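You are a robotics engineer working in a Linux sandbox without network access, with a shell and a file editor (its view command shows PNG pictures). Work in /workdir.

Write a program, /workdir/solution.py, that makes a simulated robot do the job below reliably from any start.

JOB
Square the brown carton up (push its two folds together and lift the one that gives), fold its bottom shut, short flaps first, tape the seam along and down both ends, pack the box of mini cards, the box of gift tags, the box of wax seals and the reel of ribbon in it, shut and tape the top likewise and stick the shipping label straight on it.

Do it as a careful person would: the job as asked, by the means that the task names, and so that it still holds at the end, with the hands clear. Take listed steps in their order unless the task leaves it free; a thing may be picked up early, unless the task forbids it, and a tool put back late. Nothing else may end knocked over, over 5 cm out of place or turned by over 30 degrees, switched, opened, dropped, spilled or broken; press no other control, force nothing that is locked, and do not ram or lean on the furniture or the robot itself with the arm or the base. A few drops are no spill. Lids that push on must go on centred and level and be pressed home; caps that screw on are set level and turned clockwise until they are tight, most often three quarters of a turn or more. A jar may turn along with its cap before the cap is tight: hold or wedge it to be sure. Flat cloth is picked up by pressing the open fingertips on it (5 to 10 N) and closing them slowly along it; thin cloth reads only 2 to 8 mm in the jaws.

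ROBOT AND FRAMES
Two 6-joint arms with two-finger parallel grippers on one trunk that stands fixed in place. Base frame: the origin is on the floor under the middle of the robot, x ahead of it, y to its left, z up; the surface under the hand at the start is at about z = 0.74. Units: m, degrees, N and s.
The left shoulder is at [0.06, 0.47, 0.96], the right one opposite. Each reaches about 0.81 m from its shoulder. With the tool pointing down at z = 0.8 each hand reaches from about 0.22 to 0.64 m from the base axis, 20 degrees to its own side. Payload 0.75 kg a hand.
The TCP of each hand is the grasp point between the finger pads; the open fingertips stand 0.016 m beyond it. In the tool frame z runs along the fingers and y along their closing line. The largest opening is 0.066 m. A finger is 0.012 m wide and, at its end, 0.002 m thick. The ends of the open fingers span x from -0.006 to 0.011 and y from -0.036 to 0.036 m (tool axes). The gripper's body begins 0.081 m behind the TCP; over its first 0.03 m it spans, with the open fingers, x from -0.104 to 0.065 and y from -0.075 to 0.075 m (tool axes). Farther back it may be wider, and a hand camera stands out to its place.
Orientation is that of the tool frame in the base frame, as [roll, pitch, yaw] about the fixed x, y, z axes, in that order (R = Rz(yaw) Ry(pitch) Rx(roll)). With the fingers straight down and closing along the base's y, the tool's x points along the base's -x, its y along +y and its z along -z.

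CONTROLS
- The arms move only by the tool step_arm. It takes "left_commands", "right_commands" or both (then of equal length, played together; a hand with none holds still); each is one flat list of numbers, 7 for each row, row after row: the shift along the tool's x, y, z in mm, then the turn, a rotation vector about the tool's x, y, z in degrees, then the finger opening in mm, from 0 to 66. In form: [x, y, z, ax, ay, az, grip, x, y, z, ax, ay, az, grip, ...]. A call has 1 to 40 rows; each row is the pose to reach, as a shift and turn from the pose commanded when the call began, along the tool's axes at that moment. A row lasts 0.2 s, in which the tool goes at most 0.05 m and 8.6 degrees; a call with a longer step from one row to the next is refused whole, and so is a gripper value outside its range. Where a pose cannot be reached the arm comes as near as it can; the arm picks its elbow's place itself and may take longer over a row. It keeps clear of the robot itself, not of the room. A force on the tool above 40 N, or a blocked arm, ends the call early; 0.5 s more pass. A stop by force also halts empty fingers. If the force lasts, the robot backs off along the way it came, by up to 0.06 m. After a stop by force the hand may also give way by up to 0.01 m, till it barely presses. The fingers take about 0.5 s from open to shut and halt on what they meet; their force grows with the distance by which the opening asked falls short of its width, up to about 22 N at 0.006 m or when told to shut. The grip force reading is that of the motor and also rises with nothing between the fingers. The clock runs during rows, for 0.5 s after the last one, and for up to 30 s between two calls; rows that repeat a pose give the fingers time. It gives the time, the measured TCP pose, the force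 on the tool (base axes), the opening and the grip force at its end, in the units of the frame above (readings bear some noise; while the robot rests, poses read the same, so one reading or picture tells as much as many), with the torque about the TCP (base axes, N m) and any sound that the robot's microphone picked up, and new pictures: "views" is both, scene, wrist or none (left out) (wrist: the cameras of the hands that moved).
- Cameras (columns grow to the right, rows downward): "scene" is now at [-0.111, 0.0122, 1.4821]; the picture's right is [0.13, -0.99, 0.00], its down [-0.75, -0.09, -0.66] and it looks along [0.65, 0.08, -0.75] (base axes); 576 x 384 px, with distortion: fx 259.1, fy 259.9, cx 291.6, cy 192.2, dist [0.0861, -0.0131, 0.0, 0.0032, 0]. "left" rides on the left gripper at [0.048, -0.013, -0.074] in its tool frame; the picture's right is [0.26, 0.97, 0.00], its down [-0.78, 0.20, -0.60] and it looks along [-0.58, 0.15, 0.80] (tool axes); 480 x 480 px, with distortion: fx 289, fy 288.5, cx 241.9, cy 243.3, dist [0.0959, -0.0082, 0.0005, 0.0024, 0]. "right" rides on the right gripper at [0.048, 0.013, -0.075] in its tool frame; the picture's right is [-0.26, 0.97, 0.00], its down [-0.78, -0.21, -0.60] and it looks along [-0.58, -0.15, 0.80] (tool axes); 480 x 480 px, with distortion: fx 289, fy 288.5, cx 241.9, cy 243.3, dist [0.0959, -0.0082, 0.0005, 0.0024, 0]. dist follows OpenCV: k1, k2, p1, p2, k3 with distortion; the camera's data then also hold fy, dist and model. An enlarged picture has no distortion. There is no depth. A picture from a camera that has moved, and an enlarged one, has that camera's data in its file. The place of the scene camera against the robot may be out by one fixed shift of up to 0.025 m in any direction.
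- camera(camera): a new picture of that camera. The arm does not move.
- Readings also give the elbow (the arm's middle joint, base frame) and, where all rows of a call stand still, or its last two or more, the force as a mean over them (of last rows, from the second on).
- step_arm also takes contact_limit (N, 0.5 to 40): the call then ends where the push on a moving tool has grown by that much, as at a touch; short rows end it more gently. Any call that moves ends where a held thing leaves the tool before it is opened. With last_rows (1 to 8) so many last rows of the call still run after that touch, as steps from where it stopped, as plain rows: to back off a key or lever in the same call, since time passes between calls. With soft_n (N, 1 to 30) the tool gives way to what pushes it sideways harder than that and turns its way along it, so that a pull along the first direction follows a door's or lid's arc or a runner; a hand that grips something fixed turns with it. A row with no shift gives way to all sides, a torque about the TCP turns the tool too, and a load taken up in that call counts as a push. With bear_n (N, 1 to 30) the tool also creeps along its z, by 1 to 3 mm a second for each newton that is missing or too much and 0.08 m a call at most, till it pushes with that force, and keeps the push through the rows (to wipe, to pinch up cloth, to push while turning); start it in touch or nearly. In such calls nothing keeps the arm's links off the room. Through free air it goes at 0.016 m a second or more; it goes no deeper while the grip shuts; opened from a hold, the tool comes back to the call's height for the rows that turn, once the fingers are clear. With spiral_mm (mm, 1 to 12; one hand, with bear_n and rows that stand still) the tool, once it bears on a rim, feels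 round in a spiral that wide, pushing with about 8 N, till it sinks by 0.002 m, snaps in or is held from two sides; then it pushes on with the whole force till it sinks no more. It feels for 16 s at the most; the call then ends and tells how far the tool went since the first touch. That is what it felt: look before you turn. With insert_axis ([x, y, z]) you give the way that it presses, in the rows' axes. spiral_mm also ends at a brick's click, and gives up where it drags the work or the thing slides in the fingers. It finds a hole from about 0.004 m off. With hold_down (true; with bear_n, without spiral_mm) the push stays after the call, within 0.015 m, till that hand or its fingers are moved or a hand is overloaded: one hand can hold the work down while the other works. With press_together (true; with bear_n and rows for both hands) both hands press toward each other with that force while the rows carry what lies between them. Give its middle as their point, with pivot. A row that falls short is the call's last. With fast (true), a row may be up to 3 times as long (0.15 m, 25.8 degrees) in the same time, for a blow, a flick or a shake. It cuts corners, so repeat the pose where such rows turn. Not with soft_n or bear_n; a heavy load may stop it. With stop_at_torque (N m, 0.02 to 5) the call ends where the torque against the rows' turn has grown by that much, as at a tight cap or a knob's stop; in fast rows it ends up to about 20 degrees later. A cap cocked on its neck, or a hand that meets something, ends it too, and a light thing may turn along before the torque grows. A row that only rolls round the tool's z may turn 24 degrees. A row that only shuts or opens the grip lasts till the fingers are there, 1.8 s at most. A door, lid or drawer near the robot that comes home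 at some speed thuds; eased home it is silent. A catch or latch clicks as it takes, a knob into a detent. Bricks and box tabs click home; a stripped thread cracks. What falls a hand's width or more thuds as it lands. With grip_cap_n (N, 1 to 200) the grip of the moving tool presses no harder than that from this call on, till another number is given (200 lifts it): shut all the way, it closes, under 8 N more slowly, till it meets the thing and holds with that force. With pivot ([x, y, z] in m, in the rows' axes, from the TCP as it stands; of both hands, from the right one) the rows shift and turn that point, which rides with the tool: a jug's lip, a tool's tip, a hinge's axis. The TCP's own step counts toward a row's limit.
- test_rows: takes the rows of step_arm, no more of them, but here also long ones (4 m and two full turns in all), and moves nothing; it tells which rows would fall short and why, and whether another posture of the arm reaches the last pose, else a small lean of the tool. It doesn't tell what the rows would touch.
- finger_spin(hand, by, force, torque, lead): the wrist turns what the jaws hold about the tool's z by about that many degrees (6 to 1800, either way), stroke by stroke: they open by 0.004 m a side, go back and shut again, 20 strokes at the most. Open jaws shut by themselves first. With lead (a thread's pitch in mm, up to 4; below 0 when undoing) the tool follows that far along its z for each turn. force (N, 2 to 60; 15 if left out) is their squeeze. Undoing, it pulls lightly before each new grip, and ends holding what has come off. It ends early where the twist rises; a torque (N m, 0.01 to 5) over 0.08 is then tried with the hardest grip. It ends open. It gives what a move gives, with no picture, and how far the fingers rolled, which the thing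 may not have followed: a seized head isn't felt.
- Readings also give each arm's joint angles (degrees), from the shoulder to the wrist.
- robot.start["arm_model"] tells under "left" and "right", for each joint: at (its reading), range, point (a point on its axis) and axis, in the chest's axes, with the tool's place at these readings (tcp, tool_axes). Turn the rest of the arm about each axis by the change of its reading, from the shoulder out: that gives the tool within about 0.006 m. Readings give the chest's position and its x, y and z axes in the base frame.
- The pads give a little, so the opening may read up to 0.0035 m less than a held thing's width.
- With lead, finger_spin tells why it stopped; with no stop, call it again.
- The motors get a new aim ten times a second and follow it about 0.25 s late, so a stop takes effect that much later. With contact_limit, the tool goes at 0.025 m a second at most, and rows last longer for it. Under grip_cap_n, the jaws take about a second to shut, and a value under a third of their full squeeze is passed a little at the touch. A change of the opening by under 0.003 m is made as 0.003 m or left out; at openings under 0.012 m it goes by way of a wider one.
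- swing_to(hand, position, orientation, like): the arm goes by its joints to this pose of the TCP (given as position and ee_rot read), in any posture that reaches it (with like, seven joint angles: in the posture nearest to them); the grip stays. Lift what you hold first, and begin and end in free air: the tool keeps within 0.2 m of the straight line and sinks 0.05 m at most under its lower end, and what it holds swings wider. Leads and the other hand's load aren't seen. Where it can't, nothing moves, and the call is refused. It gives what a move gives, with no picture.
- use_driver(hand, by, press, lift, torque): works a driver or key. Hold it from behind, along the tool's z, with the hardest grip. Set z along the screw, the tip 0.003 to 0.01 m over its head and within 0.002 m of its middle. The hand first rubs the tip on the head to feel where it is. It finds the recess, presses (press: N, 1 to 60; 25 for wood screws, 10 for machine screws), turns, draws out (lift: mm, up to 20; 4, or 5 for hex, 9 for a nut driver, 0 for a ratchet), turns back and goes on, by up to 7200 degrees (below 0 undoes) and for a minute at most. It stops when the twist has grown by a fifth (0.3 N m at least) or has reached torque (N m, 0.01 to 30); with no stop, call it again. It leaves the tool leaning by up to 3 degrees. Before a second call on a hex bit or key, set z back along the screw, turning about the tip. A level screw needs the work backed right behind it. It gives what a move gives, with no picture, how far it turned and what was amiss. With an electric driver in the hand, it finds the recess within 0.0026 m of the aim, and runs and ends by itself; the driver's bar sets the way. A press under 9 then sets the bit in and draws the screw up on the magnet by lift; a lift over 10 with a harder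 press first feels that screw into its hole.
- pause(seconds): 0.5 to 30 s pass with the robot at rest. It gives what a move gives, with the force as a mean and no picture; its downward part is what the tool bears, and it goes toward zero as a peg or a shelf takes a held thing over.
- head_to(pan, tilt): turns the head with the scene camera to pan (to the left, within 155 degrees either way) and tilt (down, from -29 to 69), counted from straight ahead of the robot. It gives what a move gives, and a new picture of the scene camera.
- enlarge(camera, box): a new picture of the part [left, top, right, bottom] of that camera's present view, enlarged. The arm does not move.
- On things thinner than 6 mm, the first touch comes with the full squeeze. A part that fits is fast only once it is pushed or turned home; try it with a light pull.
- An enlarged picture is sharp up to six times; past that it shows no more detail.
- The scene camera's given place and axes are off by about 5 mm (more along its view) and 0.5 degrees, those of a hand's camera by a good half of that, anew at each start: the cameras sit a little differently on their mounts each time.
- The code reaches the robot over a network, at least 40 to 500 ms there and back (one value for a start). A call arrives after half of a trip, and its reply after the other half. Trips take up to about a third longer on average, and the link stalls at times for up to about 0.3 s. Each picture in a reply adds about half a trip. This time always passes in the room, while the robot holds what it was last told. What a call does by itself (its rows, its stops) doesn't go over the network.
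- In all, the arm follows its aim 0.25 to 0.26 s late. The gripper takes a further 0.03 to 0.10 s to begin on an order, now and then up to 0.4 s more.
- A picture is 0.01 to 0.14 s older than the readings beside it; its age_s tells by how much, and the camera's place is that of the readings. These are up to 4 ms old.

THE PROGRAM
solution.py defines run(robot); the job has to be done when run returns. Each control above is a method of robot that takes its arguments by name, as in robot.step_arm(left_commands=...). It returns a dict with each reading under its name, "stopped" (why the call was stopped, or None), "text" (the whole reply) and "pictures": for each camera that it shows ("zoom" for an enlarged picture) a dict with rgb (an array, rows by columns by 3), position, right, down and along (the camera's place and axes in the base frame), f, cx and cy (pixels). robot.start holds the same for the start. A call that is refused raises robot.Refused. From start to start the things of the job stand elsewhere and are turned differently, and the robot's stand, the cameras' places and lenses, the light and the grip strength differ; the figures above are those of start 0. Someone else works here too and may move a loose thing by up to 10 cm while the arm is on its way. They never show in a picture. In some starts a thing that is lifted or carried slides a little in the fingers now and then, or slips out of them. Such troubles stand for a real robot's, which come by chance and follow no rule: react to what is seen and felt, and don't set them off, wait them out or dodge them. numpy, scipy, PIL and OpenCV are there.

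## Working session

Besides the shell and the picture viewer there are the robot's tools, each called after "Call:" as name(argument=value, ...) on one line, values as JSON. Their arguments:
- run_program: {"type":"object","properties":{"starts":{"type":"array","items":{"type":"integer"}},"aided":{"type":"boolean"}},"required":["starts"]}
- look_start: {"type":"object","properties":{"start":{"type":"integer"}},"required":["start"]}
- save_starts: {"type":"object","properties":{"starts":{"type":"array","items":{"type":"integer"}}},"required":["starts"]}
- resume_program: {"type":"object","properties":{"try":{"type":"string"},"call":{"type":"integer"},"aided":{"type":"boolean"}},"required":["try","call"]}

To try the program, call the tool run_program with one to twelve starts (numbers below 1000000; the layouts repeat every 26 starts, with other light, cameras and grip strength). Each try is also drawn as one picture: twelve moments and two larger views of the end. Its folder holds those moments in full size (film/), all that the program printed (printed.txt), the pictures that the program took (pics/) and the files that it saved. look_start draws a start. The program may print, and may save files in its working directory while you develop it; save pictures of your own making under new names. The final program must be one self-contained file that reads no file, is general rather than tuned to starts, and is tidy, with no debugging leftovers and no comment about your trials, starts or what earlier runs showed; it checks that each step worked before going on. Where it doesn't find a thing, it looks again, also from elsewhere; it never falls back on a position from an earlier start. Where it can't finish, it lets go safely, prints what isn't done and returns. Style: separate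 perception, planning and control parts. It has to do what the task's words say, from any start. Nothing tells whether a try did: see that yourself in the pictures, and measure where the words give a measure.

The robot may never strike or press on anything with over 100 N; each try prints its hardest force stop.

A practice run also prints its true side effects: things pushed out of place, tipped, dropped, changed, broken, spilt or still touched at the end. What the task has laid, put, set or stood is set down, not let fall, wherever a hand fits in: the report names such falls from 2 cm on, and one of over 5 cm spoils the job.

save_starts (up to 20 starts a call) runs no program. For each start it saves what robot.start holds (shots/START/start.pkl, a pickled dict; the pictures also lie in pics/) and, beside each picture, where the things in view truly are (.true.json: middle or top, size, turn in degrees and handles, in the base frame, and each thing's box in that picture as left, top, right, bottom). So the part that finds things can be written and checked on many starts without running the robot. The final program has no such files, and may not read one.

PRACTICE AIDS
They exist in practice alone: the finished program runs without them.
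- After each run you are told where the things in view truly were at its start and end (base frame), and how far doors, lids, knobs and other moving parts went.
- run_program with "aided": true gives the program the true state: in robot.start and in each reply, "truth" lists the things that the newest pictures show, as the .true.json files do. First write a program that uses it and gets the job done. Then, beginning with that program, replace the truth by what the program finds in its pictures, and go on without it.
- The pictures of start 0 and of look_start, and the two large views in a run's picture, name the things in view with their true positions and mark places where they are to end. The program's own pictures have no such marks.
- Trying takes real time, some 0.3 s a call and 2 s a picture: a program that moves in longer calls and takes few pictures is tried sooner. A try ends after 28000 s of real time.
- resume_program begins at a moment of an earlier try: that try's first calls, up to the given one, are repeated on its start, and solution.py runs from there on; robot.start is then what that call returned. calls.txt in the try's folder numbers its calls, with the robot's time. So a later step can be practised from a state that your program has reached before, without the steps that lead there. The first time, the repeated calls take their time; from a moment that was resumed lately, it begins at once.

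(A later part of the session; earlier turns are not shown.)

Call:
run_program(starts=[36,37,38,39,40,41,42,43,44,45], aided=true)

```text
start 36: the program ran to its end; ended at 557 s after 250 calls; force stops 0; side effects: none; picture: runs/089_start36/film.png
truly, at the start (base frame, m): brown carton middle [0.486, 0.057, 0.741], turned -105.0 degrees; box of mini cards middle [0.465, 0.256, 0.757], turned 178.0 degrees; brown carton inside top [0.443, 0.069, 0.813], turned -105.0 degrees; box of gift tags middle [0.465, 0.365, 0.754], turned -52.0 degrees; box of wax seals middle [0.593, 0.338, 0.755], turned 84.0 degrees; reel of ribbon middle [0.587, 0.23, 0.754], turned 47.0 degrees; shipping label middle [0.673, -0.165, 0.815], turned -84.0 degrees; brown carton back bottom flap middle [0.367, -0.055, 0.75], turned to 0.0 degrees (shut 90.0, open 0.0); brown carton back wall middle [0.45, -0.078, 0.75], turned to 178.0 degrees (shut 90.0, open 0.0); brown carton front bottom flap middle [0.404, 0.08, 0.741], turned to 0.0 degrees (shut 90.0, open 0.0); brown carton left bottom flap middle [0.415, 0.108, 0.747], turned to 0.0 degrees (shut 90.0, open 0.0); brown carton back top flap middle [0.532, -0.1, 0.75], turned to 0.0 degrees (shut 90.0, open 0.0); brown carton left wall middle [0.494, 0.086, 0.747], turned to 2.0 degrees (shut 90.0, open 0.0); brown carton front top flap middle [0.569, 0.035, 0.741], turned to 0.0 degrees (shut 90.0, open 0.0); brown carton left top flap middle [0.573, 0.065, 0.747], turned to 0.0 degrees (shut 90.0, open 0.0); blue tape gun middle [0.563, -0.315, 0.769], turned 7.0 degrees
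truly, at the end (base frame, m): brown carton middle [0.356, 0.012, 0.885], turned -50.0 degrees; box of mini cards middle [0.465, 0.262, 0.757], turned 174.0 degrees; brown carton inside top [0.391, 0.04, 0.813], turned -50.0 degrees; box of gift tags middle [0.465, 0.365, 0.754], turned -52.0 degrees; box of wax seals middle [0.593, 0.338, 0.755], turned 84.0 degrees; reel of ribbon middle [0.587, 0.23, 0.754], turned 47.0 degrees; shipping label middle [0.673, -0.165, 0.815], turned -84.0 degrees; brown carton right top flap middle [0.361, -0.121, 0.813], turned to 0.0 degrees (shut 90.0, open 0.0); brown carton front top flap middle [0.291, -0.043, 0.884], turned to 0.7 degrees (shut 90.0, open 0.0); brown carton left wall middle [0.293, 0.087, 0.813], turned to 87.2 degrees (shut 90.0, open 0.0); brown carton left bottom flap middle [0.351, 0.089, 0.815], turned to 90.9 degrees (shut 90.0, open 0.0)
truly, parts that move: brown carton back bottom flap turns from 90 (shut) to 0 (open) degrees: 0 at the start, -7.8 to 90.4 on the way, 90.3 at the end; brown carton back wall turns from 90 (shut) to 0 (open) degrees: 178 at the start, 45 to 178 on the way, 92.8 at the end; brown carton front bottom flap turns from 90 (shut) to 0 (open) degrees: 0 at the start, 0 to 90.4 on the way, 90.2 at the end; brown carton left bottom flap turns from 90 (shut) to 0 (open) degrees: 0 at the start, 0 to 156.2 on the way, 90.9 at the end; brown carton back top flap turns from 90 (shut) to 0 (open) degrees: 0 at the start, -0.7 to 2.6 on the way, 0.8 at the end; brown carton left wall turns from 90 (shut) to 0 (open) degrees: 2 at the start, 2 to 135 on the way, 87.2 at the end; brown carton front top flap turns from 90 (shut) to 0 (open) degrees: 0 at the start, -0.2 to 3.3 on the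 way, 0.7 at the end; brown carton left top flap turns from 90 (shut) to 0 (open) degrees: 0 at the start, 0 to 0.9 on the way, 0.8 at the end

start 37: the program ran to its end; ended at 724 s after 355 calls; force stops 0; side effects: none; picture: runs/089_start37/film.png
truly, at the start (base frame, m): box of mini cards middle [0.316, 0.148, 0.757], turned -89.0 degrees; brown carton inside top [0.379, -0.048, 0.813], turned -128.0 degrees; box of gift tags middle [0.535, 0.126, 0.754], turned 100.0 degrees; box of wax seals middle [0.568, 0.275, 0.755], turned 147.0 degrees; reel of ribbon middle [0.428, 0.195, 0.754], turned -24.0 degrees; shipping label middle [0.653, -0.311, 0.815], turned -96.0 degrees; brown carton left bottom flap middle [0.368, -0.001, 0.747], turned to 0.0 degrees (shut 90.0, open 0.0); brown carton front bottom flap middle [0.347, -0.023, 0.741], turned to 0.0 degrees (shut 90.0, open 0.0); brown carton back wall middle [0.329, -0.186, 0.75], turned to 178.0 degrees (shut 90.0, open 0.0); brown carton back bottom flap middle [0.261, -0.134, 0.75], turned to 0.0 degrees (shut 90.0, open 0.0); brown carton back top flap middle [0.396, -0.238, 0.75], turned to 0.0 degrees (shut 90.0, open 0.0); brown carton left wall middle [0.433, -0.052, 0.747], turned to 2.0 degrees (shut 90.0, open 0.0); brown carton front top flap middle [0.482, -0.128, 0.741], turned to 0.0 degrees (shut 90.0, open 0.0); brown carton left top flap middle [0.498, -0.102, 0.747], turned to 0.0 degrees (shut 90.0, open 0.0); pack of tissue paper middle [0.485, 0.4, 0.748], turned 2.0 degrees; blue tape gun middle [0.41, -0.462, 0.769], turned -2.0 degrees
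truly, at the end (base frame, m): brown carton middle [0.361, 0.01, 0.885], turned -51.0 degrees; box of mini cards middle [0.283, 0.418, 0.757], turned -90.0 degrees; box of gift tags middle [0.282, 0.316, 0.754], turned 180.0 degrees; box of wax seals middle [0.568, 0.275, 0.755], turned 147.0 degrees; reel of ribbon middle [0.428, 0.195, 0.754], turned -24.0 degrees; shipping label middle [0.653, -0.311, 0.815], turned -96.0 degrees; blue tape gun middle [0.406, -0.464, 0.769], turned -2.0 degrees; pack of tissue paper middle [0.485, 0.4, 0.748], turned 2.0 degrees; brown carton right top flap middle [0.364, -0.123, 0.813], turned to 0.1 degrees (shut 90.0, open 0.0); brown carton front top flap middle [0.295, -0.044, 0.884], turned to 0.2 degrees (shut 90.0, open 0.0); brown carton left wall middle [0.299, 0.086, 0.813], turned to 87.2 degrees (shut 90.0, open 0.0)
truly, parts that move: brown carton left bottom flap turns from 90 (shut) to 0 (open) degrees: 0 at the start, 0 to 158.8 on the way, 89.9 at the end; brown carton front bottom flap turns from 90 (shut) to 0 (open) degrees: 0 at the start, 0 to 90.4 on the way, 90.2 at the end; brown carton back wall turns from 90 (shut) to 0 (open) degrees: 178 at the start, 45 to 178 on the way, 92.8 at the end; brown carton back bottom flap turns from 90 (shut) to 0 (open) degrees: 0 at the start, -7.2 to 90.4 on the way, 90.2 at the end; brown carton back top flap turns from 90 (shut) to 0 (open) degrees: 0 at the start, -0.4 to 3.5 on the way, 0.7 at the end; brown carton left wall turns from 90 (shut) to 0 (open) degrees: 2 at the start, 2 to 135 on the way, 87.2 at the end; brown carton front top flap turns from 90 (shut) to 0 (open) degrees: 0 at the start, -0.4 to 3.4 on the way, 0.2 at the end; brown carton left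 top flap turns from 90 (shut) to 0 (open) degrees: 0 at the start, 0 to 0 on the way, 0 at the end

start 38: the program ran to its end; ended at 834 s after 499 calls; force stops 2, the hardest at 40 N; side effects: none; picture: runs/089_start38/film.png
truly, at the start (base frame, m): brown carton middle [0.488, 0.01, 0.741], turned -106.0 degrees; box of mini cards middle [0.309, 0.301, 0.757], turned -149.0 degrees; brown carton inside top [0.445, 0.022, 0.813], turned -106.0 degrees; box of gift tags middle [0.429, 0.289, 0.754], turned -95.0 degrees; box of wax seals middle [0.471, 0.176, 0.755], turned 6.0 degrees; reel of ribbon middle [0.618, 0.25, 0.754], turned 29.0 degrees; shipping label middle [0.648, -0.27, 0.815], turned -90.0 degrees; brown carton back bottom flap middle [0.368, -0.102, 0.75], turned to 0.0 degrees (shut 90.0, open 0.0); brown carton back wall middle [0.45, -0.125, 0.75], turned to 178.0 degrees (shut 90.0, open 0.0); brown carton front bottom flap middle [0.406, 0.033, 0.741], turned to 0.0 degrees (shut 90.0, open 0.0); brown carton left bottom flap middle [0.417, 0.061, 0.747], turned to 0.0 degrees (shut 90.0, open 0.0); brown carton back top flap middle [0.532, -0.148, 0.75], turned to 0.0 degrees (shut 90.0, open 0.0); brown carton left wall middle [0.496, 0.039, 0.747], turned to 2.0 degrees (shut 90.0, open 0.0); brown carton front top flap middle [0.57, -0.014, 0.741], turned to 0.0 degrees (shut 90.0, open 0.0); brown carton left top flap middle [0.575, 0.016, 0.747], turned to 0.0 degrees (shut 90.0, open 0.0); pack of tissue paper middle [0.535, 0.45, 0.748], turned 2.0 degrees
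truly, at the end (base frame, m): brown carton middle [0.464, 0.076, 0.791], turned -67.0 degrees; box of wax seals middle [0.429, 0.053, 0.792], turned 22.0 degrees; reel of ribbon middle [0.368, 0.03, 0.792], turned -96.0 degrees; shipping label middle [0.648, -0.27, 0.815], turned -90.0 degrees; blue tape gun middle [0.293, 0.198, 0.781], turned -174.0 degrees; brown carton left top flap middle [0.374, 0.107, 0.839], turned to 88.2 degrees (shut 90.0, open 0.0); brown carton left wall middle [0.359, 0.139, 0.791], turned to 88.2 degrees (shut 90.0, open 0.0)
truly, parts that move: brown carton back bottom flap turns from 90 (shut) to 0 (open) degrees: 0 at the start, -8.5 to 90.4 on the way, 90 at the end; brown carton back wall turns from 90 (shut) to 0 (open) degrees: 178 at the start, 45 to 178 on the way, 91.8 at the end; brown carton front bottom flap turns from 90 (shut) to 0 (open) degrees: 0 at the start, 0 to 90.4 on the way, 90 at the end; brown carton left bottom flap turns from 90 (shut) to 0 (open) degrees: 0 at the start, 0 to 158.4 on the way, 89.7 at the end; brown carton back top flap turns from 90 (shut) to 0 (open) degrees: 0 at the start, -96.6 to 90.3 on the way, 50.7 at the end; brown carton left wall turns from 90 (shut) to 0 (open) degrees: 2 at the start, 2 to 135 on the way, 88.2 at the end; brown carton front top flap turns from 90 (shut) to 0 (open) degrees: 0 at the start, -105.2 to 90.3 on the way, 47.3 at the end; brown carton left top flap turns from 90 (shut) to 0 (open) degrees: 0 at the start, -67.1 to 156.8 on the way, 88.2 at the end

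start 39: the program ran to its end; ended at 358 s after 206 calls; force stops 0; side effects: none; picture: runs/089_start39/film.png
truly, at the start (base frame, m): brown carton middle [0.427, -0.025, 0.741], turned -92.0 degrees; box of mini cards middle [0.5, 0.301, 0.757], turned -173.0 degrees; brown carton inside top [0.383, -0.024, 0.813], turned -92.0 degrees; box of gift tags middle [0.425, 0.123, 0.754], turned -11.0 degrees; box of wax seals middle [0.576, 0.217, 0.755], turned 156.0 degrees; reel of ribbon middle [0.421, 0.212, 0.754], turned -16.0 degrees; shipping label middle [0.686, -0.294, 0.815], turned -90.0 degrees; brown carton back wall middle [0.421, -0.165, 0.75], turned to 178.0 degrees (shut 90.0, open 0.0); brown carton back bottom flap middle [0.336, -0.162, 0.75], turned to 0.0 degrees (shut 90.0, open 0.0); brown carton back top flap middle [0.507, -0.169, 0.75], turned to 0.0 degrees (shut 90.0, open 0.0); brown carton front bottom flap middle [0.342, -0.022, 0.741], turned to 0.0 degrees (shut 90.0, open 0.0); brown carton left wall middle [0.428, 0.005, 0.747], turned to 2.0 degrees (shut 90.0, open 0.0); brown carton left bottom flap middle [0.347, 0.008, 0.747], turned to 0.0 degrees (shut 90.0, open 0.0); brown carton front top flap middle [0.513, -0.029, 0.741], turned to 0.0 degrees (shut 90.0, open 0.0); brown carton left top flap middle [0.51, 0.001, 0.747], turned to 0.0 degrees (shut 90.0, open 0.0); blue tape gun middle [0.478, -0.405, 0.769], turned 3.0 degrees
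truly, at the end (base frame, m): brown carton middle [0.275, -0.056, 0.86], turned -51.0 degrees; box of mini cards middle [0.5, 0.301, 0.757], turned -173.0 degrees; brown carton inside top [0.33, -0.01, 0.905], turned -51.0 degrees; box of gift tags middle [0.296, 0.342, 0.754], turned 0.0 degrees; box of wax seals middle [0.576, 0.217, 0.755], turned 156.0 degrees; reel of ribbon middle [0.284, 0.423, 0.754], turned 74.0 degrees; shipping label middle [0.686, -0.294, 0.815], turned -90.0 degrees; brown carton front bottom flap middle [0.275, -0.056, 0.946], turned to 0.2 degrees (shut 90.0, open 0.0); brown carton right bottom flap middle [0.38, -0.07, 0.932], turned to 45.9 degrees (shut 90.0, open 0.0); blue tape gun middle [0.478, -0.405, 0.769], turned 3.0 degrees; brown carton left wall middle [0.267, 0.067, 0.86], turned to 88.6 degrees (shut 90.0, open 0.0); brown carton left bottom flap middle [0.289, 0.039, 0.903], turned to 96.6 degrees (shut 90.0, open 0.0); brown carton back bottom flap middle [0.388, 0.033, 0.946], turned to 0.1 degrees (shut 90.0, open 0.0); brown carton right wall middle [0.396, -0.09, 0.86], turned to 88.6 degrees (shut 90.0, open 0.0)
truly, parts that move: brown carton back wall turns from 90 (shut) to 0 (open) degrees: 178 at the start, 45 to 178 on the way, 91.4 at the end; brown carton back bottom flap turns from 90 (shut) to 0 (open) degrees: 0 at the start, -10.4 to 0.3 on the way, 0.1 at the end; brown carton back top flap turns from 90 (shut) to 0 (open) degrees: 0 at the start, 0 to 0.3 on the way, 0.2 at the end; brown carton front bottom flap turns from 90 (shut) to 0 (open) degrees: 0 at the start, 0 to 0.2 on the way, 0.2 at the end; brown carton left wall turns from 90 (shut) to 0 (open) degrees: 2 at the start, 2 to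 135 on the way, 88.6 at the end; brown carton left bottom flap turns from 90 (shut) to 0 (open) degrees: 0 at the start, 0 to 162.5 on the way, 96.6 at the end; brown carton front top flap turns from 90 (shut) to 0 (open) degrees: 0 at the start, 0 to 1.4 on the way, 0.9 at the end; brown carton left top flap turns from 90 (shut) to 0 (open) degrees: 0 at the start, 0 to 0 on the way, -0 at the end

start 40: the program ran to its end; ended at 438 s after 196 calls; force stops 0; side effects: none; picture: runs/089_start40/film.png
truly, at the start (base frame, m): brown carton middle [0.403, -0.057, 0.741], turned -72.0 degrees; box of mini cards middle [0.473, 0.143, 0.757], turned -96.0 degrees; brown carton inside top [0.36, -0.071, 0.813], turned -72.0 degrees; box of gift tags middle [0.392, 0.316, 0.754], turned -178.0 degrees; box of wax seals middle [0.531, 0.252, 0.755], turned -17.0 degrees; reel of ribbon middle [0.652, 0.184, 0.754], turned -68.0 degrees; shipping label middle [0.72, -0.295, 0.815], turned -80.0 degrees; brown carton front bottom flap middle [0.321, -0.084, 0.741], turned to 0.0 degrees (shut 90.0, open 0.0); brown carton left bottom flap middle [0.315, -0.054, 0.747], turned to 0.0 degrees (shut 90.0, open 0.0); brown carton back bottom flap middle [0.365, -0.217, 0.75], turned to 0.0 degrees (shut 90.0, open 0.0); brown carton left wall middle [0.393, -0.029, 0.747], turned to 2.0 degrees (shut 90.0, open 0.0); brown carton back wall middle [0.446, -0.19, 0.75], turned to 178.0 degrees (shut 90.0, open 0.0); brown carton left top flap middle [0.471, -0.003, 0.747], turned to 0.0 degrees (shut 90.0, open 0.0); brown carton front top flap middle [0.484, -0.031, 0.741], turned to 0.0 degrees (shut 90.0, open 0.0); brown carton back top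 flap middle [0.527, -0.164, 0.75], turned to 0.0 degrees (shut 90.0, open 0.0); pack of tissue paper middle [0.585, 0.4, 0.748], turned 2.0 degrees
truly, at the end (base frame, m): brown carton middle [0.301, -0.086, 0.86], turned -40.0 degrees; box of mini cards middle [0.358, 0.419, 0.757], turned 0.0 degrees; brown carton inside top [0.347, -0.032, 0.905], turned -40.0 degrees; box of gift tags middle [0.392, 0.316, 0.754], turned -178.0 degrees; box of wax seals middle [0.531, 0.252, 0.755], turned -17.0 degrees; reel of ribbon middle [0.624, 0.23, 0.754], turned -72.0 degrees; shipping label middle [0.72, -0.295, 0.815], turned -80.0 degrees; brown carton front bottom flap middle [0.301, -0.086, 0.946], turned to 0.1 degrees (shut 90.0, open 0.0); brown carton right bottom flap middle [0.408, -0.083, 0.932], turned to 45.9 degrees (shut 90.0, open 0.0); brown carton right wall middle [0.427, -0.1, 0.86], turned to 87.1 degrees (shut 90.0, open 0.0)
truly, parts that move: brown carton front bottom flap turns from 90 (shut) to 0 (open) degrees: 0 at the start, 0 to 0.1 on the way, 0.1 at the end; brown carton left bottom flap turns from 90 (shut) to 0 (open) degrees: 0 at the start, 0 to 161.7 on the way, 109.6 at the end; brown carton back bottom flap turns from 90 (shut) to 0 (open) degrees: 0 at the start, -9.1 to 0.2 on the way, -0.2 at the end; brown carton left wall turns from 90 (shut) to 0 (open) degrees: 2 at the start, 2 to 135 on the way, 87.1 at the end; brown carton back wall turns from 90 (shut) to 0 (open) degrees: 178 at the start, 45 to 178 on the way, 92.9 at the end; brown carton left top flap turns from 90 (shut) to 0 (open) degrees: 0 at the start, 0 to 0 on the way, -0 at the end; brown carton front top flap turns from 90 (shut) to 0 (open) degrees: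 0 at the start, -0.1 to 1.3 on the way, -0.1 at the end; brown carton back top flap turns from 90 (shut) to 0 (open) degrees: 0 at the start, -0.1 to 0.5 on the way, 0.1 at the end

start 41: the program ran to its end; ended at 480 s after 251 calls; force stops 0; side effects: none; picture: runs/089_start41/film.png
truly, at the start (base frame, m): brown carton middle [0.456, 0.07, 0.741], turned -119.0 degrees; box of mini cards middle [0.398, 0.292, 0.757], turned -4.0 degrees; brown carton inside top [0.417, 0.092, 0.813], turned -119.0 degrees; box of gift tags middle [0.363, 0.403, 0.754], turned -88.0 degrees; box of wax seals middle [0.511, 0.264, 0.755], turned 136.0 degrees; reel of ribbon middle [0.614, 0.196, 0.754], turned 155.0 degrees; shipping label middle [0.705, -0.162, 0.815], turned -86.0 degrees; brown carton back wall middle [0.388, -0.052, 0.75], turned to 178.0 degrees (shut 90.0, open 0.0); brown carton back bottom flap middle [0.313, -0.011, 0.75], turned to 0.0 degrees (shut 90.0, open 0.0); brown carton back top flap middle [0.463, -0.094, 0.75], turned to 0.0 degrees (shut 90.0, open 0.0); brown carton front bottom flap middle [0.381, 0.112, 0.741], turned to 0.0 degrees (shut 90.0, open 0.0); brown carton left wall middle [0.47, 0.097, 0.747], turned to 2.0 degrees (shut 90.0, open 0.0); brown carton left bottom flap middle [0.399, 0.136, 0.747], turned to 0.0 degrees (shut 90.0, open 0.0); brown carton front top flap middle [0.531, 0.029, 0.741], turned to 0.0 degrees (shut 90.0, open 0.0); brown carton left top flap middle [0.542, 0.057, 0.747], turned to 0.0 degrees (shut 90.0, open 0.0); pack of tissue paper middle [0.535, 0.5, 0.748], turned 2.0 degrees
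truly, at the end (base frame, m): brown carton middle [0.363, 0.009, 0.885], turned -51.0 degrees; box of mini cards middle [0.398, 0.292, 0.757], turned -4.0 degrees; brown carton inside top [0.398, 0.037, 0.813], turned -51.0 degrees; box of gift tags middle [0.363, 0.403, 0.754], turned -88.0 degrees; box of wax seals middle [0.511, 0.264, 0.755], turned 136.0 degrees; reel of ribbon middle [0.614, 0.196, 0.754], turned 155.0 degrees; shipping label middle [0.705, -0.162, 0.815], turned -86.0 degrees; blue tape gun middle [0.465, -0.372, 0.769], turned 9.0 degrees; brown carton right top flap middle [0.366, -0.124, 0.813], turned to 0.0 degrees (shut 90.0, open 0.0); brown carton front top flap middle [0.297, -0.045, 0.884], turned to 0.5 degrees (shut 90.0, open 0.0); brown carton left wall middle [0.301, 0.085, 0.813], turned to 87.2 degrees (shut 90.0, open 0.0); pack of backing boards middle [0.5, -0.545, 0.749], turned -2.0 degrees; brown carton left bottom flap middle [0.36, 0.087, 0.815], turned to 89.9 degrees (shut 90.0, open 0.0)
truly, parts that move: brown carton back wall turns from 90 (shut) to 0 (open) degrees: 178 at the start, 45 to 178 on the way, 92.8 at the end; brown carton back bottom flap turns from 90 (shut) to 0 (open) degrees: 0 at the start, -9.5 to 90.4 on the way, 90.2 at the end; brown carton back top flap turns from 90 (shut) to 0 (open) degrees: 0 at the start, -1 to 2.6 on the way, 0.7 at the end; brown carton front bottom flap turns from 90 (shut) to 0 (open) degrees: 0 at the start, 0 to 90.4 on the way, 90.2 at the end; brown carton left wall turns from 90 (shut) to 0 (open) degrees: 2 at the start, 2 to 135 on the way, 87.2 at the end; brown carton left bottom flap turns from 90 (shut) to 0 (open) degrees: 0 at the start, 0 to 156.8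 on the way, 89.9 at the end; brown carton front top flap turns from 90 (shut) to 0 (open) degrees: 0 at the start, 0 to 3.8 on the way, 0.5 at the end; brown carton left top flap turns from 90 (shut) to 0 (open) degrees: 0 at the start, 0 to 0.3 on the way, 0.2 at the end

start 42: the program ran to its end; ended at 503 s after 258 calls; force stops 0; side effects: none; picture: runs/089_start42/film.png
truly, at the start (base frame, m): brown carton middle [0.44, 0.0, 0.741], turned -90.0 degrees; box of mini cards middle [0.299, 0.243, 0.757], turned -88.0 degrees; brown carton inside top [0.395, 0.0, 0.813], turned -90.0 degrees; box of gift tags middle [0.345, 0.384, 0.754], turned -103.0 degrees; box of wax seals middle [0.606, 0.231, 0.755], turned -131.0 degrees; reel of ribbon middle [0.492, 0.278, 0.754], turned -41.0 degrees; shipping label middle [0.648, -0.27, 0.815], turned -90.0 degrees; brown carton front bottom flap middle [0.355, 0.0, 0.741], turned to 0.0 degrees (shut 90.0, open 0.0); brown carton left bottom flap middle [0.358, 0.03, 0.747], turned to 0.0 degrees (shut 90.0, open 0.0); brown carton back bottom flap middle [0.355, -0.14, 0.75], turned to 0.0 degrees (shut 90.0, open 0.0); brown carton left wall middle [0.44, 0.03, 0.747], turned to 2.0 degrees (shut 90.0, open 0.0); brown carton back wall middle [0.44, -0.14, 0.75], turned to 178.0 degrees (shut 90.0, open 0.0); brown carton left top flap middle [0.522, 0.03, 0.747], turned to 0.0 degrees (shut 90.0, open 0.0); brown carton front top flap middle [0.525, 0.0, 0.741], turned to 0.0 degrees (shut 90.0, open 0.0); brown carton back top flap middle [0.525, -0.14, 0.75], turned to 0.0 degrees (shut 90.0, open 0.0); pack of tissue paper middle [0.535, 0.45, 0.748], turned 2.0 degrees
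truly, at the end (base frame, m): brown carton middle [0.353, 0.006, 0.885], turned -51.0 degrees; box of mini cards middle [0.299, 0.243, 0.757], turned -88.0 degrees; brown carton inside top [0.388, 0.034, 0.813], turned -51.0 degrees; box of gift tags middle [0.345, 0.384, 0.754], turned -103.0 degrees; box of wax seals middle [0.606, 0.231, 0.755], turned -131.0 degrees; reel of ribbon middle [0.492, 0.278, 0.754], turned -41.0 degrees; shipping label middle [0.648, -0.27, 0.815], turned -90.0 degrees; blue tape gun middle [0.463, -0.428, 0.769], turned 11.0 degrees; brown carton right top flap middle [0.356, -0.127, 0.813], turned to 0.0 degrees (shut 90.0, open 0.0); brown carton front top flap middle [0.287, -0.047, 0.884], turned to 0.8 degrees (shut 90.0, open 0.0); brown carton left wall middle [0.291, 0.083, 0.813], turned to 87.2 degrees (shut 90.0, open 0.0); brown carton left bottom flap middle [0.35, 0.084, 0.815], turned to 90.3 degrees (shut 90.0, open 0.0)
truly, parts that move: brown carton front bottom flap turns from 90 (shut) to 0 (open) degrees: 0 at the start, 0 to 90.4 on the way, 90.2 at the end; brown carton left bottom flap turns from 90 (shut) to 0 (open) degrees: 0 at the start, 0 to 159 on the way, 90.3 at the end; brown carton back bottom flap turns from 90 (shut) to 0 (open) degrees: 0 at the start, -9.8 to 90.4 on the way, 90.3 at the end; brown carton left wall turns from 90 (shut) to 0 (open) degrees: 2 at the start, 2 to 135 on the way, 87.2 at the end; brown carton back wall turns from 90 (shut) to 0 (open) degrees: 178 at the start, 45 to 178 on the way, 92.8 at the end; brown carton left top flap turns from 90 (shut) to 0 (open) degrees: 0 at the start, 0 to 1 on the way, 0.8 at the end; brown carton front top flap turns from 90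 (shut) to 0 (open) degrees: 0 at the start, 0 to 3.3 on the way, 0.8 at the end; brown carton back top flap turns from 90 (shut) to 0 (open) degrees: 0 at the start, -1.1 to 1.9 on the way, 0.7 at the end

start 43: the program ran to its end; ended at 940 s after 561 calls; force stops 2, the hardest at 40 N; side effects: order gun on the floor; picture: runs/089_start43/film.png
truly, at the start (base frame, m): brown carton middle [0.404, -0.072, 0.741], turned -81.0 degrees; box of mini cards middle [0.33, 0.15, 0.757], turned -33.0 degrees; brown carton inside top [0.36, -0.078, 0.813], turned -81.0 degrees; box of gift tags middle [0.439, 0.109, 0.754], turned -84.0 degrees; box of wax seals middle [0.597, 0.266, 0.755], turned -174.0 degrees; reel of ribbon middle [0.313, 0.305, 0.754], turned -80.0 degrees; shipping label middle [0.742, -0.285, 0.815], turned -72.0 degrees; brown carton left bottom flap middle [0.319, -0.055, 0.747], turned to 0.0 degrees (shut 90.0, open 0.0); brown carton front bottom flap middle [0.32, -0.085, 0.741], turned to 0.0 degrees (shut 90.0, open 0.0); brown carton left wall middle [0.4, -0.042, 0.747], turned to 2.0 degrees (shut 90.0, open 0.0); brown carton back bottom flap middle [0.342, -0.223, 0.75], turned to 0.0 degrees (shut 90.0, open 0.0); brown carton back wall middle [0.426, -0.21, 0.75], turned to 178.0 degrees (shut 90.0, open 0.0); brown carton left top flap middle [0.481, -0.029, 0.747], turned to 0.0 degrees (shut 90.0, open 0.0); brown carton front top flap middle [0.489, -0.058, 0.741], turned to 0.0 degrees (shut 90.0, open 0.0); brown carton back top flap middle [0.511, -0.196, 0.75], turned to 0.0 degrees (shut 90.0, open 0.0); pack of tissue paper middle [0.535, 0.4, 0.748], turned 2.0 degrees
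truly, at the end (base frame, m): brown carton middle [0.403, 0.05, 0.791], turned -56.0 degrees; box of wax seals middle [0.368, 0.021, 0.793], turned -146.0 degrees; reel of ribbon middle [0.317, -0.015, 0.792], turned 165.0 degrees; shipping label middle [0.742, -0.285, 0.815], turned -72.0 degrees; brown carton left top flap middle [0.309, 0.064, 0.839], turned to 88.5 degrees (shut 90.0, open 0.0); brown carton left wall middle [0.288, 0.092, 0.791], turned to 87.8 degrees (shut 90.0, open 0.0); pack of tissue paper middle [0.535, 0.4, 0.748], turned 2.0 degrees
truly, parts that move: brown carton left bottom flap turns from 90 (shut) to 0 (open) degrees: 0 at the start, 0 to 163.2 on the way, 89.7 at the end; brown carton front bottom flap turns from 90 (shut) to 0 (open) degrees: 0 at the start, 0 to 90.4 on the way, 90 at the end; brown carton left wall turns from 90 (shut) to 0 (open) degrees: 2 at the start, 2 to 135 on the way, 87.8 at the end; brown carton back bottom flap turns from 90 (shut) to 0 (open) degrees: 0 at the start, -8.1 to 90.4 on the way, 90 at the end; brown carton back wall turns from 90 (shut) to 0 (open) degrees: 178 at the start, 45 to 178 on the way, 92.2 at the end; brown carton left top flap turns from 90 (shut) to 0 (open) degrees: 0 at the start, -64.7 to 157.7 on the way, 88.5 at the end; brown carton front top flap turns from 90 (shut) to 0 (open) degrees: 0 at the start, -107.2 to 90.3 on the way, 46.5 at the end; brown carton back top flap turns from 90 (shut) to 0 (open) degrees: 0 at the start, -109.5 to 90.4 on the way, 45.8 at the end

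start 44: the program ran to its end; ended at 541 s after 279 calls; force stops 0; side effects: none; picture: runs/089_start44/film.png
truly, at the start (base frame, m): brown carton middle [0.371, -0.014, 0.741], turned -80.0 degrees; box of mini cards middle [0.442, 0.193, 0.757], turned 2.0 degrees; brown carton inside top [0.327, -0.022, 0.813], turned -80.0 degrees; box of gift tags middle [0.323, 0.209, 0.754], turned 162.0 degrees; box of wax seals middle [0.445, 0.322, 0.755], turned -107.0 degrees; reel of ribbon middle [0.565, 0.146, 0.754], turned 114.0 degrees; shipping label middle [0.633, -0.239, 0.815], turned -74.0 degrees; brown carton left bottom flap middle [0.285, 0.002, 0.747], turned to 0.0 degrees (shut 90.0, open 0.0); brown carton front bottom flap middle [0.287, -0.028, 0.741], turned to 0.0 degrees (shut 90.0, open 0.0); brown carton back bottom flap middle [0.31, -0.166, 0.75], turned to 0.0 degrees (shut 90.0, open 0.0); brown carton left wall middle [0.366, 0.016, 0.747], turned to 2.0 degrees (shut 90.0, open 0.0); brown carton back wall middle [0.394, -0.152, 0.75], turned to 178.0 degrees (shut 90.0, open 0.0); brown carton left top flap middle [0.447, 0.029, 0.747], turned to 0.0 degrees (shut 90.0, open 0.0); pack of tissue paper middle [0.535, 0.45, 0.748], turned 2.0 degrees; brown carton front top flap middle [0.455, 0.0, 0.741], turned to 0.0 degrees (shut 90.0, open 0.0); brown carton back top flap middle [0.478, -0.138, 0.75], turned to 0.0 degrees (shut 90.0, open 0.0)
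truly, at the end (base frame, m): brown carton middle [0.358, 0.008, 0.885], turned -51.0 degrees; box of mini cards middle [0.282, 0.419, 0.757], turned -90.0 degrees; box of gift tags middle [0.323, 0.209, 0.754], turned 162.0 degrees; box of wax seals middle [0.445, 0.322, 0.755], turned -107.0 degrees; reel of ribbon middle [0.565, 0.146, 0.754], turned 114.0 degrees; shipping label middle [0.633, -0.239, 0.815], turned -74.0 degrees; blue tape gun middle [0.481, -0.437, 0.769], turned -5.0 degrees; brown carton right top flap middle [0.36, -0.125, 0.813], turned to 0.0 degrees (shut 90.0, open 0.0); brown carton front top flap middle [0.292, -0.046, 0.884], turned to 0.3 degrees (shut 90.0, open 0.0); brown carton left wall middle [0.296, 0.084, 0.813], turned to 87.4 degrees (shut 90.0, open 0.0)
truly, parts that move: brown carton left bottom flap turns from 90 (shut) to 0 (open) degrees: 0 at the start, 0 to 162.1 on the way, 91.7 at the end; brown carton front bottom flap turns from 90 (shut) to 0 (open) degrees: 0 at the start, 0 to 90.5 on the way, 90.3 at the end; brown carton back bottom flap turns from 90 (shut) to 0 (open) degrees: 0 at the start, -9.7 to 90.4 on the way, 90.3 at the end; brown carton left wall turns from 90 (shut) to 0 (open) degrees: 2 at the start, 2 to 135 on the way, 87.4 at the end; brown carton back wall turns from 90 (shut) to 0 (open) degrees: 178 at the start, 45 to 178 on the way, 92.6 at the end; brown carton left top flap turns from 90 (shut) to 0 (open) degrees: 0 at the start, 0 to 0 on the way, -0 at the end; brown carton front top flap turns from 90 (shut) to 0 (open) degrees: 0 at the start, -0.5 to 3.8 on the way, 0.3 at the end; brown carton back top flap turns from 90 (shut) to 0 (open) degrees: 0 at the start, -1.8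 to 4.1 on the way, 1.6 at the end

start 45: the program ran to its end; ended at 848 s after 449 calls; force stops 0; side effects: none; picture: runs/089_start45/film.png
truly, at the start (base frame, m): brown carton middle [0.457, -0.102, 0.741], turned -98.0 degrees; box of mini cards middle [0.41, 0.142, 0.757], turned -112.0 degrees; brown carton inside top [0.413, -0.096, 0.813], turned -98.0 degrees; box of gift tags middle [0.315, 0.321, 0.754], turned -54.0 degrees; box of wax seals middle [0.621, 0.208, 0.755], turned -16.0 degrees; reel of ribbon middle [0.522, 0.185, 0.754], turned 124.0 degrees; shipping label middle [0.75, -0.345, 0.815], turned -112.0 degrees; brown carton front bottom flap middle [0.373, -0.09, 0.741], turned to 0.0 degrees (shut 90.0, open 0.0); brown carton left bottom flap middle [0.38, -0.06, 0.747], turned to 0.0 degrees (shut 90.0, open 0.0); brown carton left wall middle [0.462, -0.072, 0.747], turned to 2.0 degrees (shut 90.0, open 0.0); brown carton back bottom flap middle [0.353, -0.228, 0.75], turned to 0.0 degrees (shut 90.0, open 0.0); brown carton back wall middle [0.438, -0.24, 0.75], turned to 178.0 degrees (shut 90.0, open 0.0); brown carton left top flap middle [0.543, -0.084, 0.747], turned to 0.0 degrees (shut 90.0, open 0.0); brown carton front top flap middle [0.542, -0.114, 0.741], turned to 0.0 degrees (shut 90.0, open 0.0); brown carton back top flap middle [0.522, -0.252, 0.75], turned to 0.0 degrees (shut 90.0, open 0.0); blue tape gun middle [0.487, -0.45, 0.769], turned 15.0 degrees
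truly, at the end (base frame, m): brown carton middle [0.469, 0.091, 0.792], turned -62.0 degrees; box of mini cards middle [0.393, 0.075, 0.763], turned -150.0 degrees; box of gift tags middle [0.424, 0.014, 0.76], turned -153.0 degrees; box of wax seals middle [0.437, 0.069, 0.792], turned 30.0 degrees; reel of ribbon middle [0.376, 0.028, 0.791], turned 6.0 degrees; shipping label middle [0.75, -0.345, 0.815], turned -112.0 degrees; blue tape gun middle [0.484, -0.456, 0.769], turned 17.0 degrees; brown carton left top flap middle [0.378, 0.114, 0.837], turned to 91.0 degrees (shut 90.0, open 0.0); brown carton left wall middle [0.36, 0.144, 0.791], turned to 87.2 degrees (shut 90.0, open 0.0)
truly, parts that move: brown carton front bottom flap turns from 90 (shut) to 0 (open) degrees: 0 at the start, 0 to 90.4 on the way, 89.9 at the end; brown carton left bottom flap turns from 90 (shut) to 0 (open) degrees: 0 at the start, 0 to 161.1 on the way, 89.7 at the end; brown carton left wall turns from 90 (shut) to 0 (open) degrees: 2 at the start, 2 to 135 on the way, 87.2 at the end; brown carton back bottom flap turns from 90 (shut) to 0 (open) degrees: 0 at the start, -7.5 to 90.4 on the way, 89.9 at the end; brown carton back wall turns from 90 (shut) to 0 (open) degrees: 178 at the start, 45 to 178 on the way, 92.8 at the end; brown carton left top flap turns from 90 (shut) to 0 (open) degrees: 0 at the start, -69.1 to 159.1 on the way, 91 at the end; brown carton front top flap turns from 90 (shut) to 0 (open) degrees: 0 at the start, -104.7 to 84.1 on the way, 40 at the end; brown carton back top flap turns from 90 (shut) to 0 (open) degrees: 0 at the start, -96.4 to 2.9 on the way, -26.7 at the end
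```

```bash
cd /workdir; for s in 36 37 38 39 40 41 42 43 44 45; do echo "== $s"; grep -E "TROUBLE|FAILED|^===|^wall" runs/089_start$s/log.txt | sed 's/=== \([a-z0-9]*\) from call \([0-9]*\).*/\1@\2/' | cut -c1-200 | tr '\n' ' ' | fold -w 900; echo; done
```

```text
== 36
calibrate@0 square@58 short@130 tape@165 turn@234 FAILED Trouble('the carton does not stand as it should') ['run:1793', 'turn_over:1773', 'see_standing:1255'] wall 954 s, sim 555.9 calls 250 
== 37
calibrate@0 square@58 short@231 tape@267 turn@338 FAILED Trouble('the carton does not stand as it should') ['run:1793', 'turn_over:1773', 'see_standing:1255'] wall 1166 s, sim 723.6 calls 355 
== 38
calibrate@0 square@58 short@132 tape@170 turn@246 pack@286 short2@382 tape2@419 #457 TROUBLE an arm was stopped: stopped in row 3 (right hand): the force on the tool passed its limit at 40 N (the readings are from after the stop) ['seal:1740', 'put_gun:1670', 'go:1145'] #470 TROUBLE the carton does not stand as it should ['seal:1731', 'fold_long_flaps:1607', 'see_standing:1255'] #482 TROUBLE the carton does not stand as it should ['seal:1731', 'fold_long_flaps:1607', 'see_standing:1255'] FAILED Trouble('the carton does not stand as it should') ['run:1749', 'persist:1322', 'seal:1731', 'fold_long_flaps:1607', 'see_standing:1255'] wall 1449 s, sim 833.5 calls 499 
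== 39
calibrate@0 square@58 short@160 #182 TROUBLE a short flap does not stay down ['<lambda>:1624', 'crease:1594'] #194 TROUBLE a short flap does not stay down ['<lambda>:1624', 'crease:1594'] FAILED Trouble('a short flap does not stay down') ['run:1624', 'persist:1322', '<lambda>:1624', 'crease:1594'] wall 658 s, sim 357.8 calls 206 
== 40
calibrate@0 square@58 short@147 #172 TROUBLE a short flap does not stay down ['<lambda>:1624', 'crease:1594'] #184 TROUBLE a short flap does not stay down ['<lambda>:1624', 'crease:1594'] FAILED Trouble('a short flap does not stay down') ['run:1624', 'persist:1322', '<lambda>:1624', 'crease:1594'] wall 705 s, sim 437.2 calls 196 
== 41
calibrate@0 square@58 short@127 tape@164 turn@235 FAILED Trouble('the carton does not stand as it should') ['run:1793', 'turn_over:1773', 'see_standing:1255'] wall 868 s, sim 479.2 calls 251 
== 42
calibrate@0 square@58 short@130 tape@169 turn@241 FAILED Trouble('the carton does not stand as it should') ['run:1793', 'turn_over:1773', 'see_standing:1255'] wall 913 s, sim 503.0 calls 258 
== 43
calibrate@0 square@58 short@178 tape@217 turn@292 pack@332 short2@420 tape2@457 #493 TROUBLE an arm was stopped: stopped in row 7 (right hand): the force on the tool passed its limit at 40 N (the readings are from after the stop) ['seal:1740', 'put_gun:1670', 'go:1145'] #517 TROUBLE the tape gun is not to be seen ['seal:1732', 'pick_gun:1635', 'see_gun:1263'] #537 TROUBLE the tape gun is not to be seen ['seal:1732', 'pick_gun:1635', 'see_gun:1263'] FAILED Trouble('the tape gun is not to be seen') ['run:1749', 'persist:1322', 'seal:1732', 'pick_gun:1635', 'see_gun:1263'] wall 1585 s, sim 939.7 calls 561 
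== 44
calibrate@0 square@58 short@151 tape@190 turn@263 FAILED Trouble('the carton does not stand as it should') ['run:1793', 'turn_over:1773', 'see_standing:1255'] wall 978 s, sim 540.2 calls 279 
== 45
calibrate@0 square@58 short@153 tape@189 turn@260 pack@300 short2@388 tape2@428 #444 TROUBLE the carton does not stand as it should ['seal:1731', 'fold_long_flaps:1617', 'see_standing:1255'] #447 TROUBLE the carton does not stand as it should ['seal:1730', 'see_standing:1255'] #448 TROUBLE the carton does not stand as it should ['seal:1730', 'see_standing:1255'] FAILED Trouble('the carton does not stand as it should') ['run:1749', 'persist:1322', 'seal:1730', 'see_standing:1255'] wall 1413 s, sim 845.4 calls 449 
```

```bash
cd /workdir; for s in 36 41 38; do echo "== $s"; sed -n '/=== turn/,/=== pack/p' runs/089_start$s/log.txt | cut -c1-220; done; python3 dev/mm.py 3 0.8 89:36 240-250; sed -n '/def fit_faces/,/^def /p' dev/find.py dev/shapes.py; cat dev/shapes.py
```

```text
== 36
=== turn from call 234 t=507.3
#235 standing [0.3724, -0.0371] [-45.2, 93.3, 90.0, 92.0, 89.9, 92.0] 0.7  TRUE 0.3683 -0.0393 -45.4 87.2 fb=90.2 rb=94.7
#250 standing [0.3227, -0.012] [-51.1, 84.8, -1.3, 0.0, -0.6, -0.6] 0.28  TRUE 0.3582 0.0094 -50.3 87.2 lb=90.9
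FAILED Trouble('the carton does not stand as it should') ['run:1793', 'turn_over:1773', 'see_standing:1255']
wall 954 s, sim 555.9 calls 250
== 41
=== turn from call 235 t=434.4
#236 standing [0.3641, -0.0418] [-48.4, 93.4, 90.0, 92.0, 90.0, 92.0] 0.66  TRUE 0.3655 -0.0452 -49.5 87.2 fb=90.2 rb=90.4
#251 standing [0.3221, -0.0133] [-50.0, 85.1, -2.5, 0.0, -0.1, -0.8] 0.35  TRUE 0.3651 0.0063 -51.1 87.2 lb=89.9
FAILED Trouble('the carton does not stand as it should') ['run:1793', 'turn_over:1773', 'see_standing:1255']
wall 868 s, sim 479.2 calls 251
== 38
=== turn from call 246 t=426.6
#247 standing [0.3583, -0.041] [-48.0, 92.8, 90.1, 92.0, 89.9, 92.0] 0.69  TRUE 0.3629 -0.0404 -48.7 87.2 fb=90.2 rb=91.8
#263 standing [0.342, -0.0054] [-52.4, 88.1, 0.9, 1.2, 1.1, -0.1] 0.78  TRUE n o   t r u t h
#264 standing [0.3421, -0.0056] [-52.5, 87.9, 1.1, 1.5, 2.2, -0.3] 0.8  TRUE n o   t r u t h
#275 standing [0.3399, -0.0016] [-53.7, 88.3, 0.6, -33.7, 1.1, -32.7] 0.73 [np.float64(0.73), np.float64(0.61)] TRUE n o   t r u t h
#276 standing [0.3396, -0.0016] [-53.7, 88.2, 0.7, -33.9, 1.2, -32.5] 0.75  TRUE n o   t r u t h
#286 standing [0.3353, -0.0058] [-55.3, 87.7, -53.3, -30.0, -56.9, -33.0] 0.7 [np.float64(0.7), np.float64(0.54)] TRUE n o   t r u t h
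=== pack from call 286 t=506.3
/workdir/runs/089_start36 1 (1380, 307)
def fit_faces(views, build, start, spread, reaches=(0.02, 0.012, 0.007, 0.004)):
    """Varies the numbers of build until its faces lie on the card's edges. Returns them and the share of edge that fits."""
    start, spread = np.array(start, float), np.array(spread, float)
    x = start.copy()
    for reach in reaches:
        matches = [match_edges(view, build(x), reach) for view in views]

        def misses(x):
            points = rim(build(x))[0]
            return np.concatenate([((view.project(points[use]) - px) * normal).sum(1) / scale
                                   for view, (use, normal, px, _, scale) in zip(views, matches)])

        weight = np.concatenate([m[3] for m in matches])
        slopes = np.column_stack([(misses(x + 0.01 * s) - misses(x - 0.01 * s)) / 0.02 for s in np.diag(spread)])
        miss, move = misses(x), np.zeros(len(x))
        for width in np.geomspace(reach, reach / 5, 6):
            w = weight / (1 + ((miss + slopes @ move) / width) ** 2) ** 2 / 0.004 ** 2
            move = np.linalg.solve(slopes.T @ (w[:, None] * slopes) + np.eye(len(x)), (start - x) / spread - slopes.T @ (w * miss))
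        x = x + move * spread
    fits = (weight > 0.2) & (np.abs(misses(x)) < 0.0025)
    return x, fits.sum() / max(len(fits), 1)


LONG, SHORT, DEEP, FLAP, CARD = 0.2, 0.14, 0.1, 0.07, 0.003
SHORT_FLAP, SHUT = {'left': 3, 'right': 1}, (90, 92, 90, 92)


class Carton:
    """The carton: x runs along the long walls, y to the front wall, z to the top. Flap angles count inward."""

    def __init__(self, pose, corner=90.0, bottom=(0, 0, 0, 0), top=(0, 0, 0, 0)):
        self.pose, self.corner, self.bottom, self.top = pose, corner, np.array(bottom, float), np.array(top, float)

    def faces(self):
        """The outer faces of the four walls, bottom flaps and top flaps, each as a corner and two edges."""
        across = heading(-self.corner)
        faces = np.zeros((3, 4, 3, 3))
        walls = ((X, -SHORT / 2 * across, LONG), (across, LONG / 2 * X, SHORT),
                 (-X, SHORT / 2 * across, LONG), (-across, -LONG / 2 * X, SHORT))
        for i, (along, middle, length) in enumerate(walls):
            out = np.cross(Z, along)
            hinge, width, flap = (DEEP / 2, 0.198, 0.0705) if length == LONG else (DEEP / 2 - CARD, 0.134, 0.072)
            faces[0, i] = middle + CARD * out - (length / 2 + 0.002) * along - hinge * Z, (length + 0.004) * along, 2 * hinge * Z
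            for k, (end, fold) in enumerate(((-Z, self.bottom[i]), (Z, self.top[i]))):
                c, s = np.cos(np.radians(fold)), np.sin(np.radians(fold))
                root = middle + CARD * (c * out + max(s, 0) * end) + hinge * end
                faces[k + 1, i] = root - width / 2 * along, width * along, flap * (c * end - s * out)
        faces = faces.reshape(12, 3, 3) @ self.pose.R.T
        faces[:, 0] += self.pose.p
        return faces


def cast(faces, origin, rays):
    """For each ray the nearest face that it meets (-1 for none) and its distance."""
    corner, u, v = faces.transpose(1, 0, 2)
    normal = np.cross(u, v)
    duals = np.linalg.inv(np.stack([u, v, normal], -1))
    far = ((corner - origin) * normal).sum(1) / (rays @ normal.T + 1e-15)
    a, b = (((origin - corner) * d).sum(1) + far * (rays @ d.T) for d in (duals[:, 0], duals[:, 1]))
    far = np.where((far > 0) & (a >= 0) & (a <= 1) & (b >= 0) & (b <= 1), far, 9.0)
    nearest = far.min(1)
    return np.where(nearest < 9, far.argmin(1), -1), nearest


def rim(faces, count=12):
    """Points round the edges of the faces, with the edges' directions and their faces' numbers."""
    t = (np.arange(count) + 0.7) / (count + 0.4)
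    a, b = np.concatenate([t, t, 0 * t, 0 * t + 1]), np.concatenate([0 * t, 0 * t + 1, t, t])
    points = faces[:, None, 0] + a[:, None] * faces[:, None, 1] + b[:, None] * faces[:, None, 2]
    return points.reshape(-1, 3), np.repeat(faces[:, 1:], 2 * count, 1).reshape(-1, 3), np.repeat(np.arange(len(faces)), 4 * count)


def match_edges(view, faces, reach):
    """Looks across each visible edge of the card for the edge in the picture, up to reach (m) away."""
    points, ways, owner = rim(faces)
    px, scale = view.project(points), view.scale(points)
    tangent = view.project(points + 0.01 * ways) - px
    tangent /= np.linalg.norm(tangent, axis=1, keepdims=True) + 1e-9
    normal = tangent[:, ::-1] * [1, -1]
    distance = np.linalg.norm(points - view.pose.p, axis=1)
    sides = [cast(faces, view.pose.p, view.rays(px + s * 0.003 * scale[:, None] * normal)) for s in (-1, 1)]
    (face_a, _), (face_b, _) = sides
    open_view = cast(faces, view.pose.p, (points - view.pose.p) / distance[:, None])[1] > distance - 0.004
    planes = np.cross(faces[:, 1], faces[:, 2])
    planes /= np.linalg.norm(planes, axis=1, keepdims=True)
    outline = (face_a < 0) != (face_b < 0)
    bend = (face_a >= 0) & (face_b >= 0) & ((np.abs((planes[face_a] * planes[face_b]).sum(1)) < 0.85)
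                                            | (np.abs(sides[0][1] - sides[1][1]) > 0.03) & (face_a != face_b))
    inside = (px > 3).all(1) & (px < np.array(view.light.shape[::-1]) - 4).all(1)
    use = np.flatnonzero(open_view & inside & (outline | bend) & ((face_a == owner) | (face_b == owner)))
    normal = np.where((face_a < 0)[:, None], -normal, normal)[use]
    step = np.maximum(0.5, reach * scale[use] / 14)
    offsets = np.arange(-17, 18) * step[:, None]
    grid = px[use, None, None] + offsets[..., None, None] * normal[:, None, None] \
        + np.arange(-2, 3)[:, None] * (0.0012 * scale[use, None] * tangent[use])[:, None, None]
    strip = view.sample(view.colours, grid).mean(2)
    card, light = card_like(strip), np.nan_to_num(strip[..., 0], nan=-3)
    before, after = (lambda a: (a[:, :-6] + a[:, 1:-5] + a[:, 2:-4]) / 3), (lambda a: (a[:, 4:-2] + a[:, 5:-1] + a[:, 6:]) / 3)
    outer = (before(card) - after(card)) * ramp(light[:, 6:], -1.1, -0.8)
    inner = np.tanh(np.abs(before(light) - after(light)) / 0.25) * np.minimum(before(card), after(card))
    score = np.where(outline[use, None], outer, inner) * (1 - 0.3 * np.linspace(-1, 1, 29) ** 2)
    near = np.abs(np.arange(29) - score.argmax(1)[:, None]) <= 3
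    peak = near * np.maximum(score - 0.6 * score.max(1, keepdims=True), 0) + 1e-9 * near
    found = (peak * offsets[:, 3:-3]).sum(1) / peak.sum(1)
    weight = ramp(score.max(1), 0.12, 0.5) * np.where(outline[use], 1.0, 0.6)
    return use, normal, px[use] + found[:, None] * normal, weight, scale[use]


def fit_faces(views, build, start, spread, reaches=(0.02, 0.012, 0.007, 0.004)):
    """Varies the numbers of build until its faces lie on the card's edges. Returns them and the share of edge that fits."""
    start, spread = np.array(start, float), np.array(spread, float)
    x = start.copy()
    for reach in reaches:
        matches = [match_edges(view, build(x), reach) for view in views]

        def misses(x):
            points = rim(build(x))[0]
            return np.concatenate([((view.project(points[use]) - px) * normal).sum(1) / scale
                                   for view, (use, normal, px, _, scale) in zip(views, matches)])

        weight = np.concatenate([m[3] for m in matches])
        slopes = np.column_stack([(misses(x + 0.01 * s) - misses(x - 0.01 * s)) / 0.02 for s in np.diag(spread)])
        miss, move = misses(x), np.zeros(len(x))
        for width in np.geomspace(reach, reach / 5, 6):
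            w = weight / (1 + ((miss + slopes @ move) / width) ** 2) ** 2 / 0.004 ** 2
            move = np.linalg.solve(slopes.T @ (w[:, None] * slopes) + np.eye(len(x)), (start - x) / spread - slopes.T @ (w * miss))
        x = x + move * spread
    fits = (weight > 0.2) & (np.abs(misses(x)) < 0.0025)
    return x, fits.sum() / max(len(fits), 1)
```

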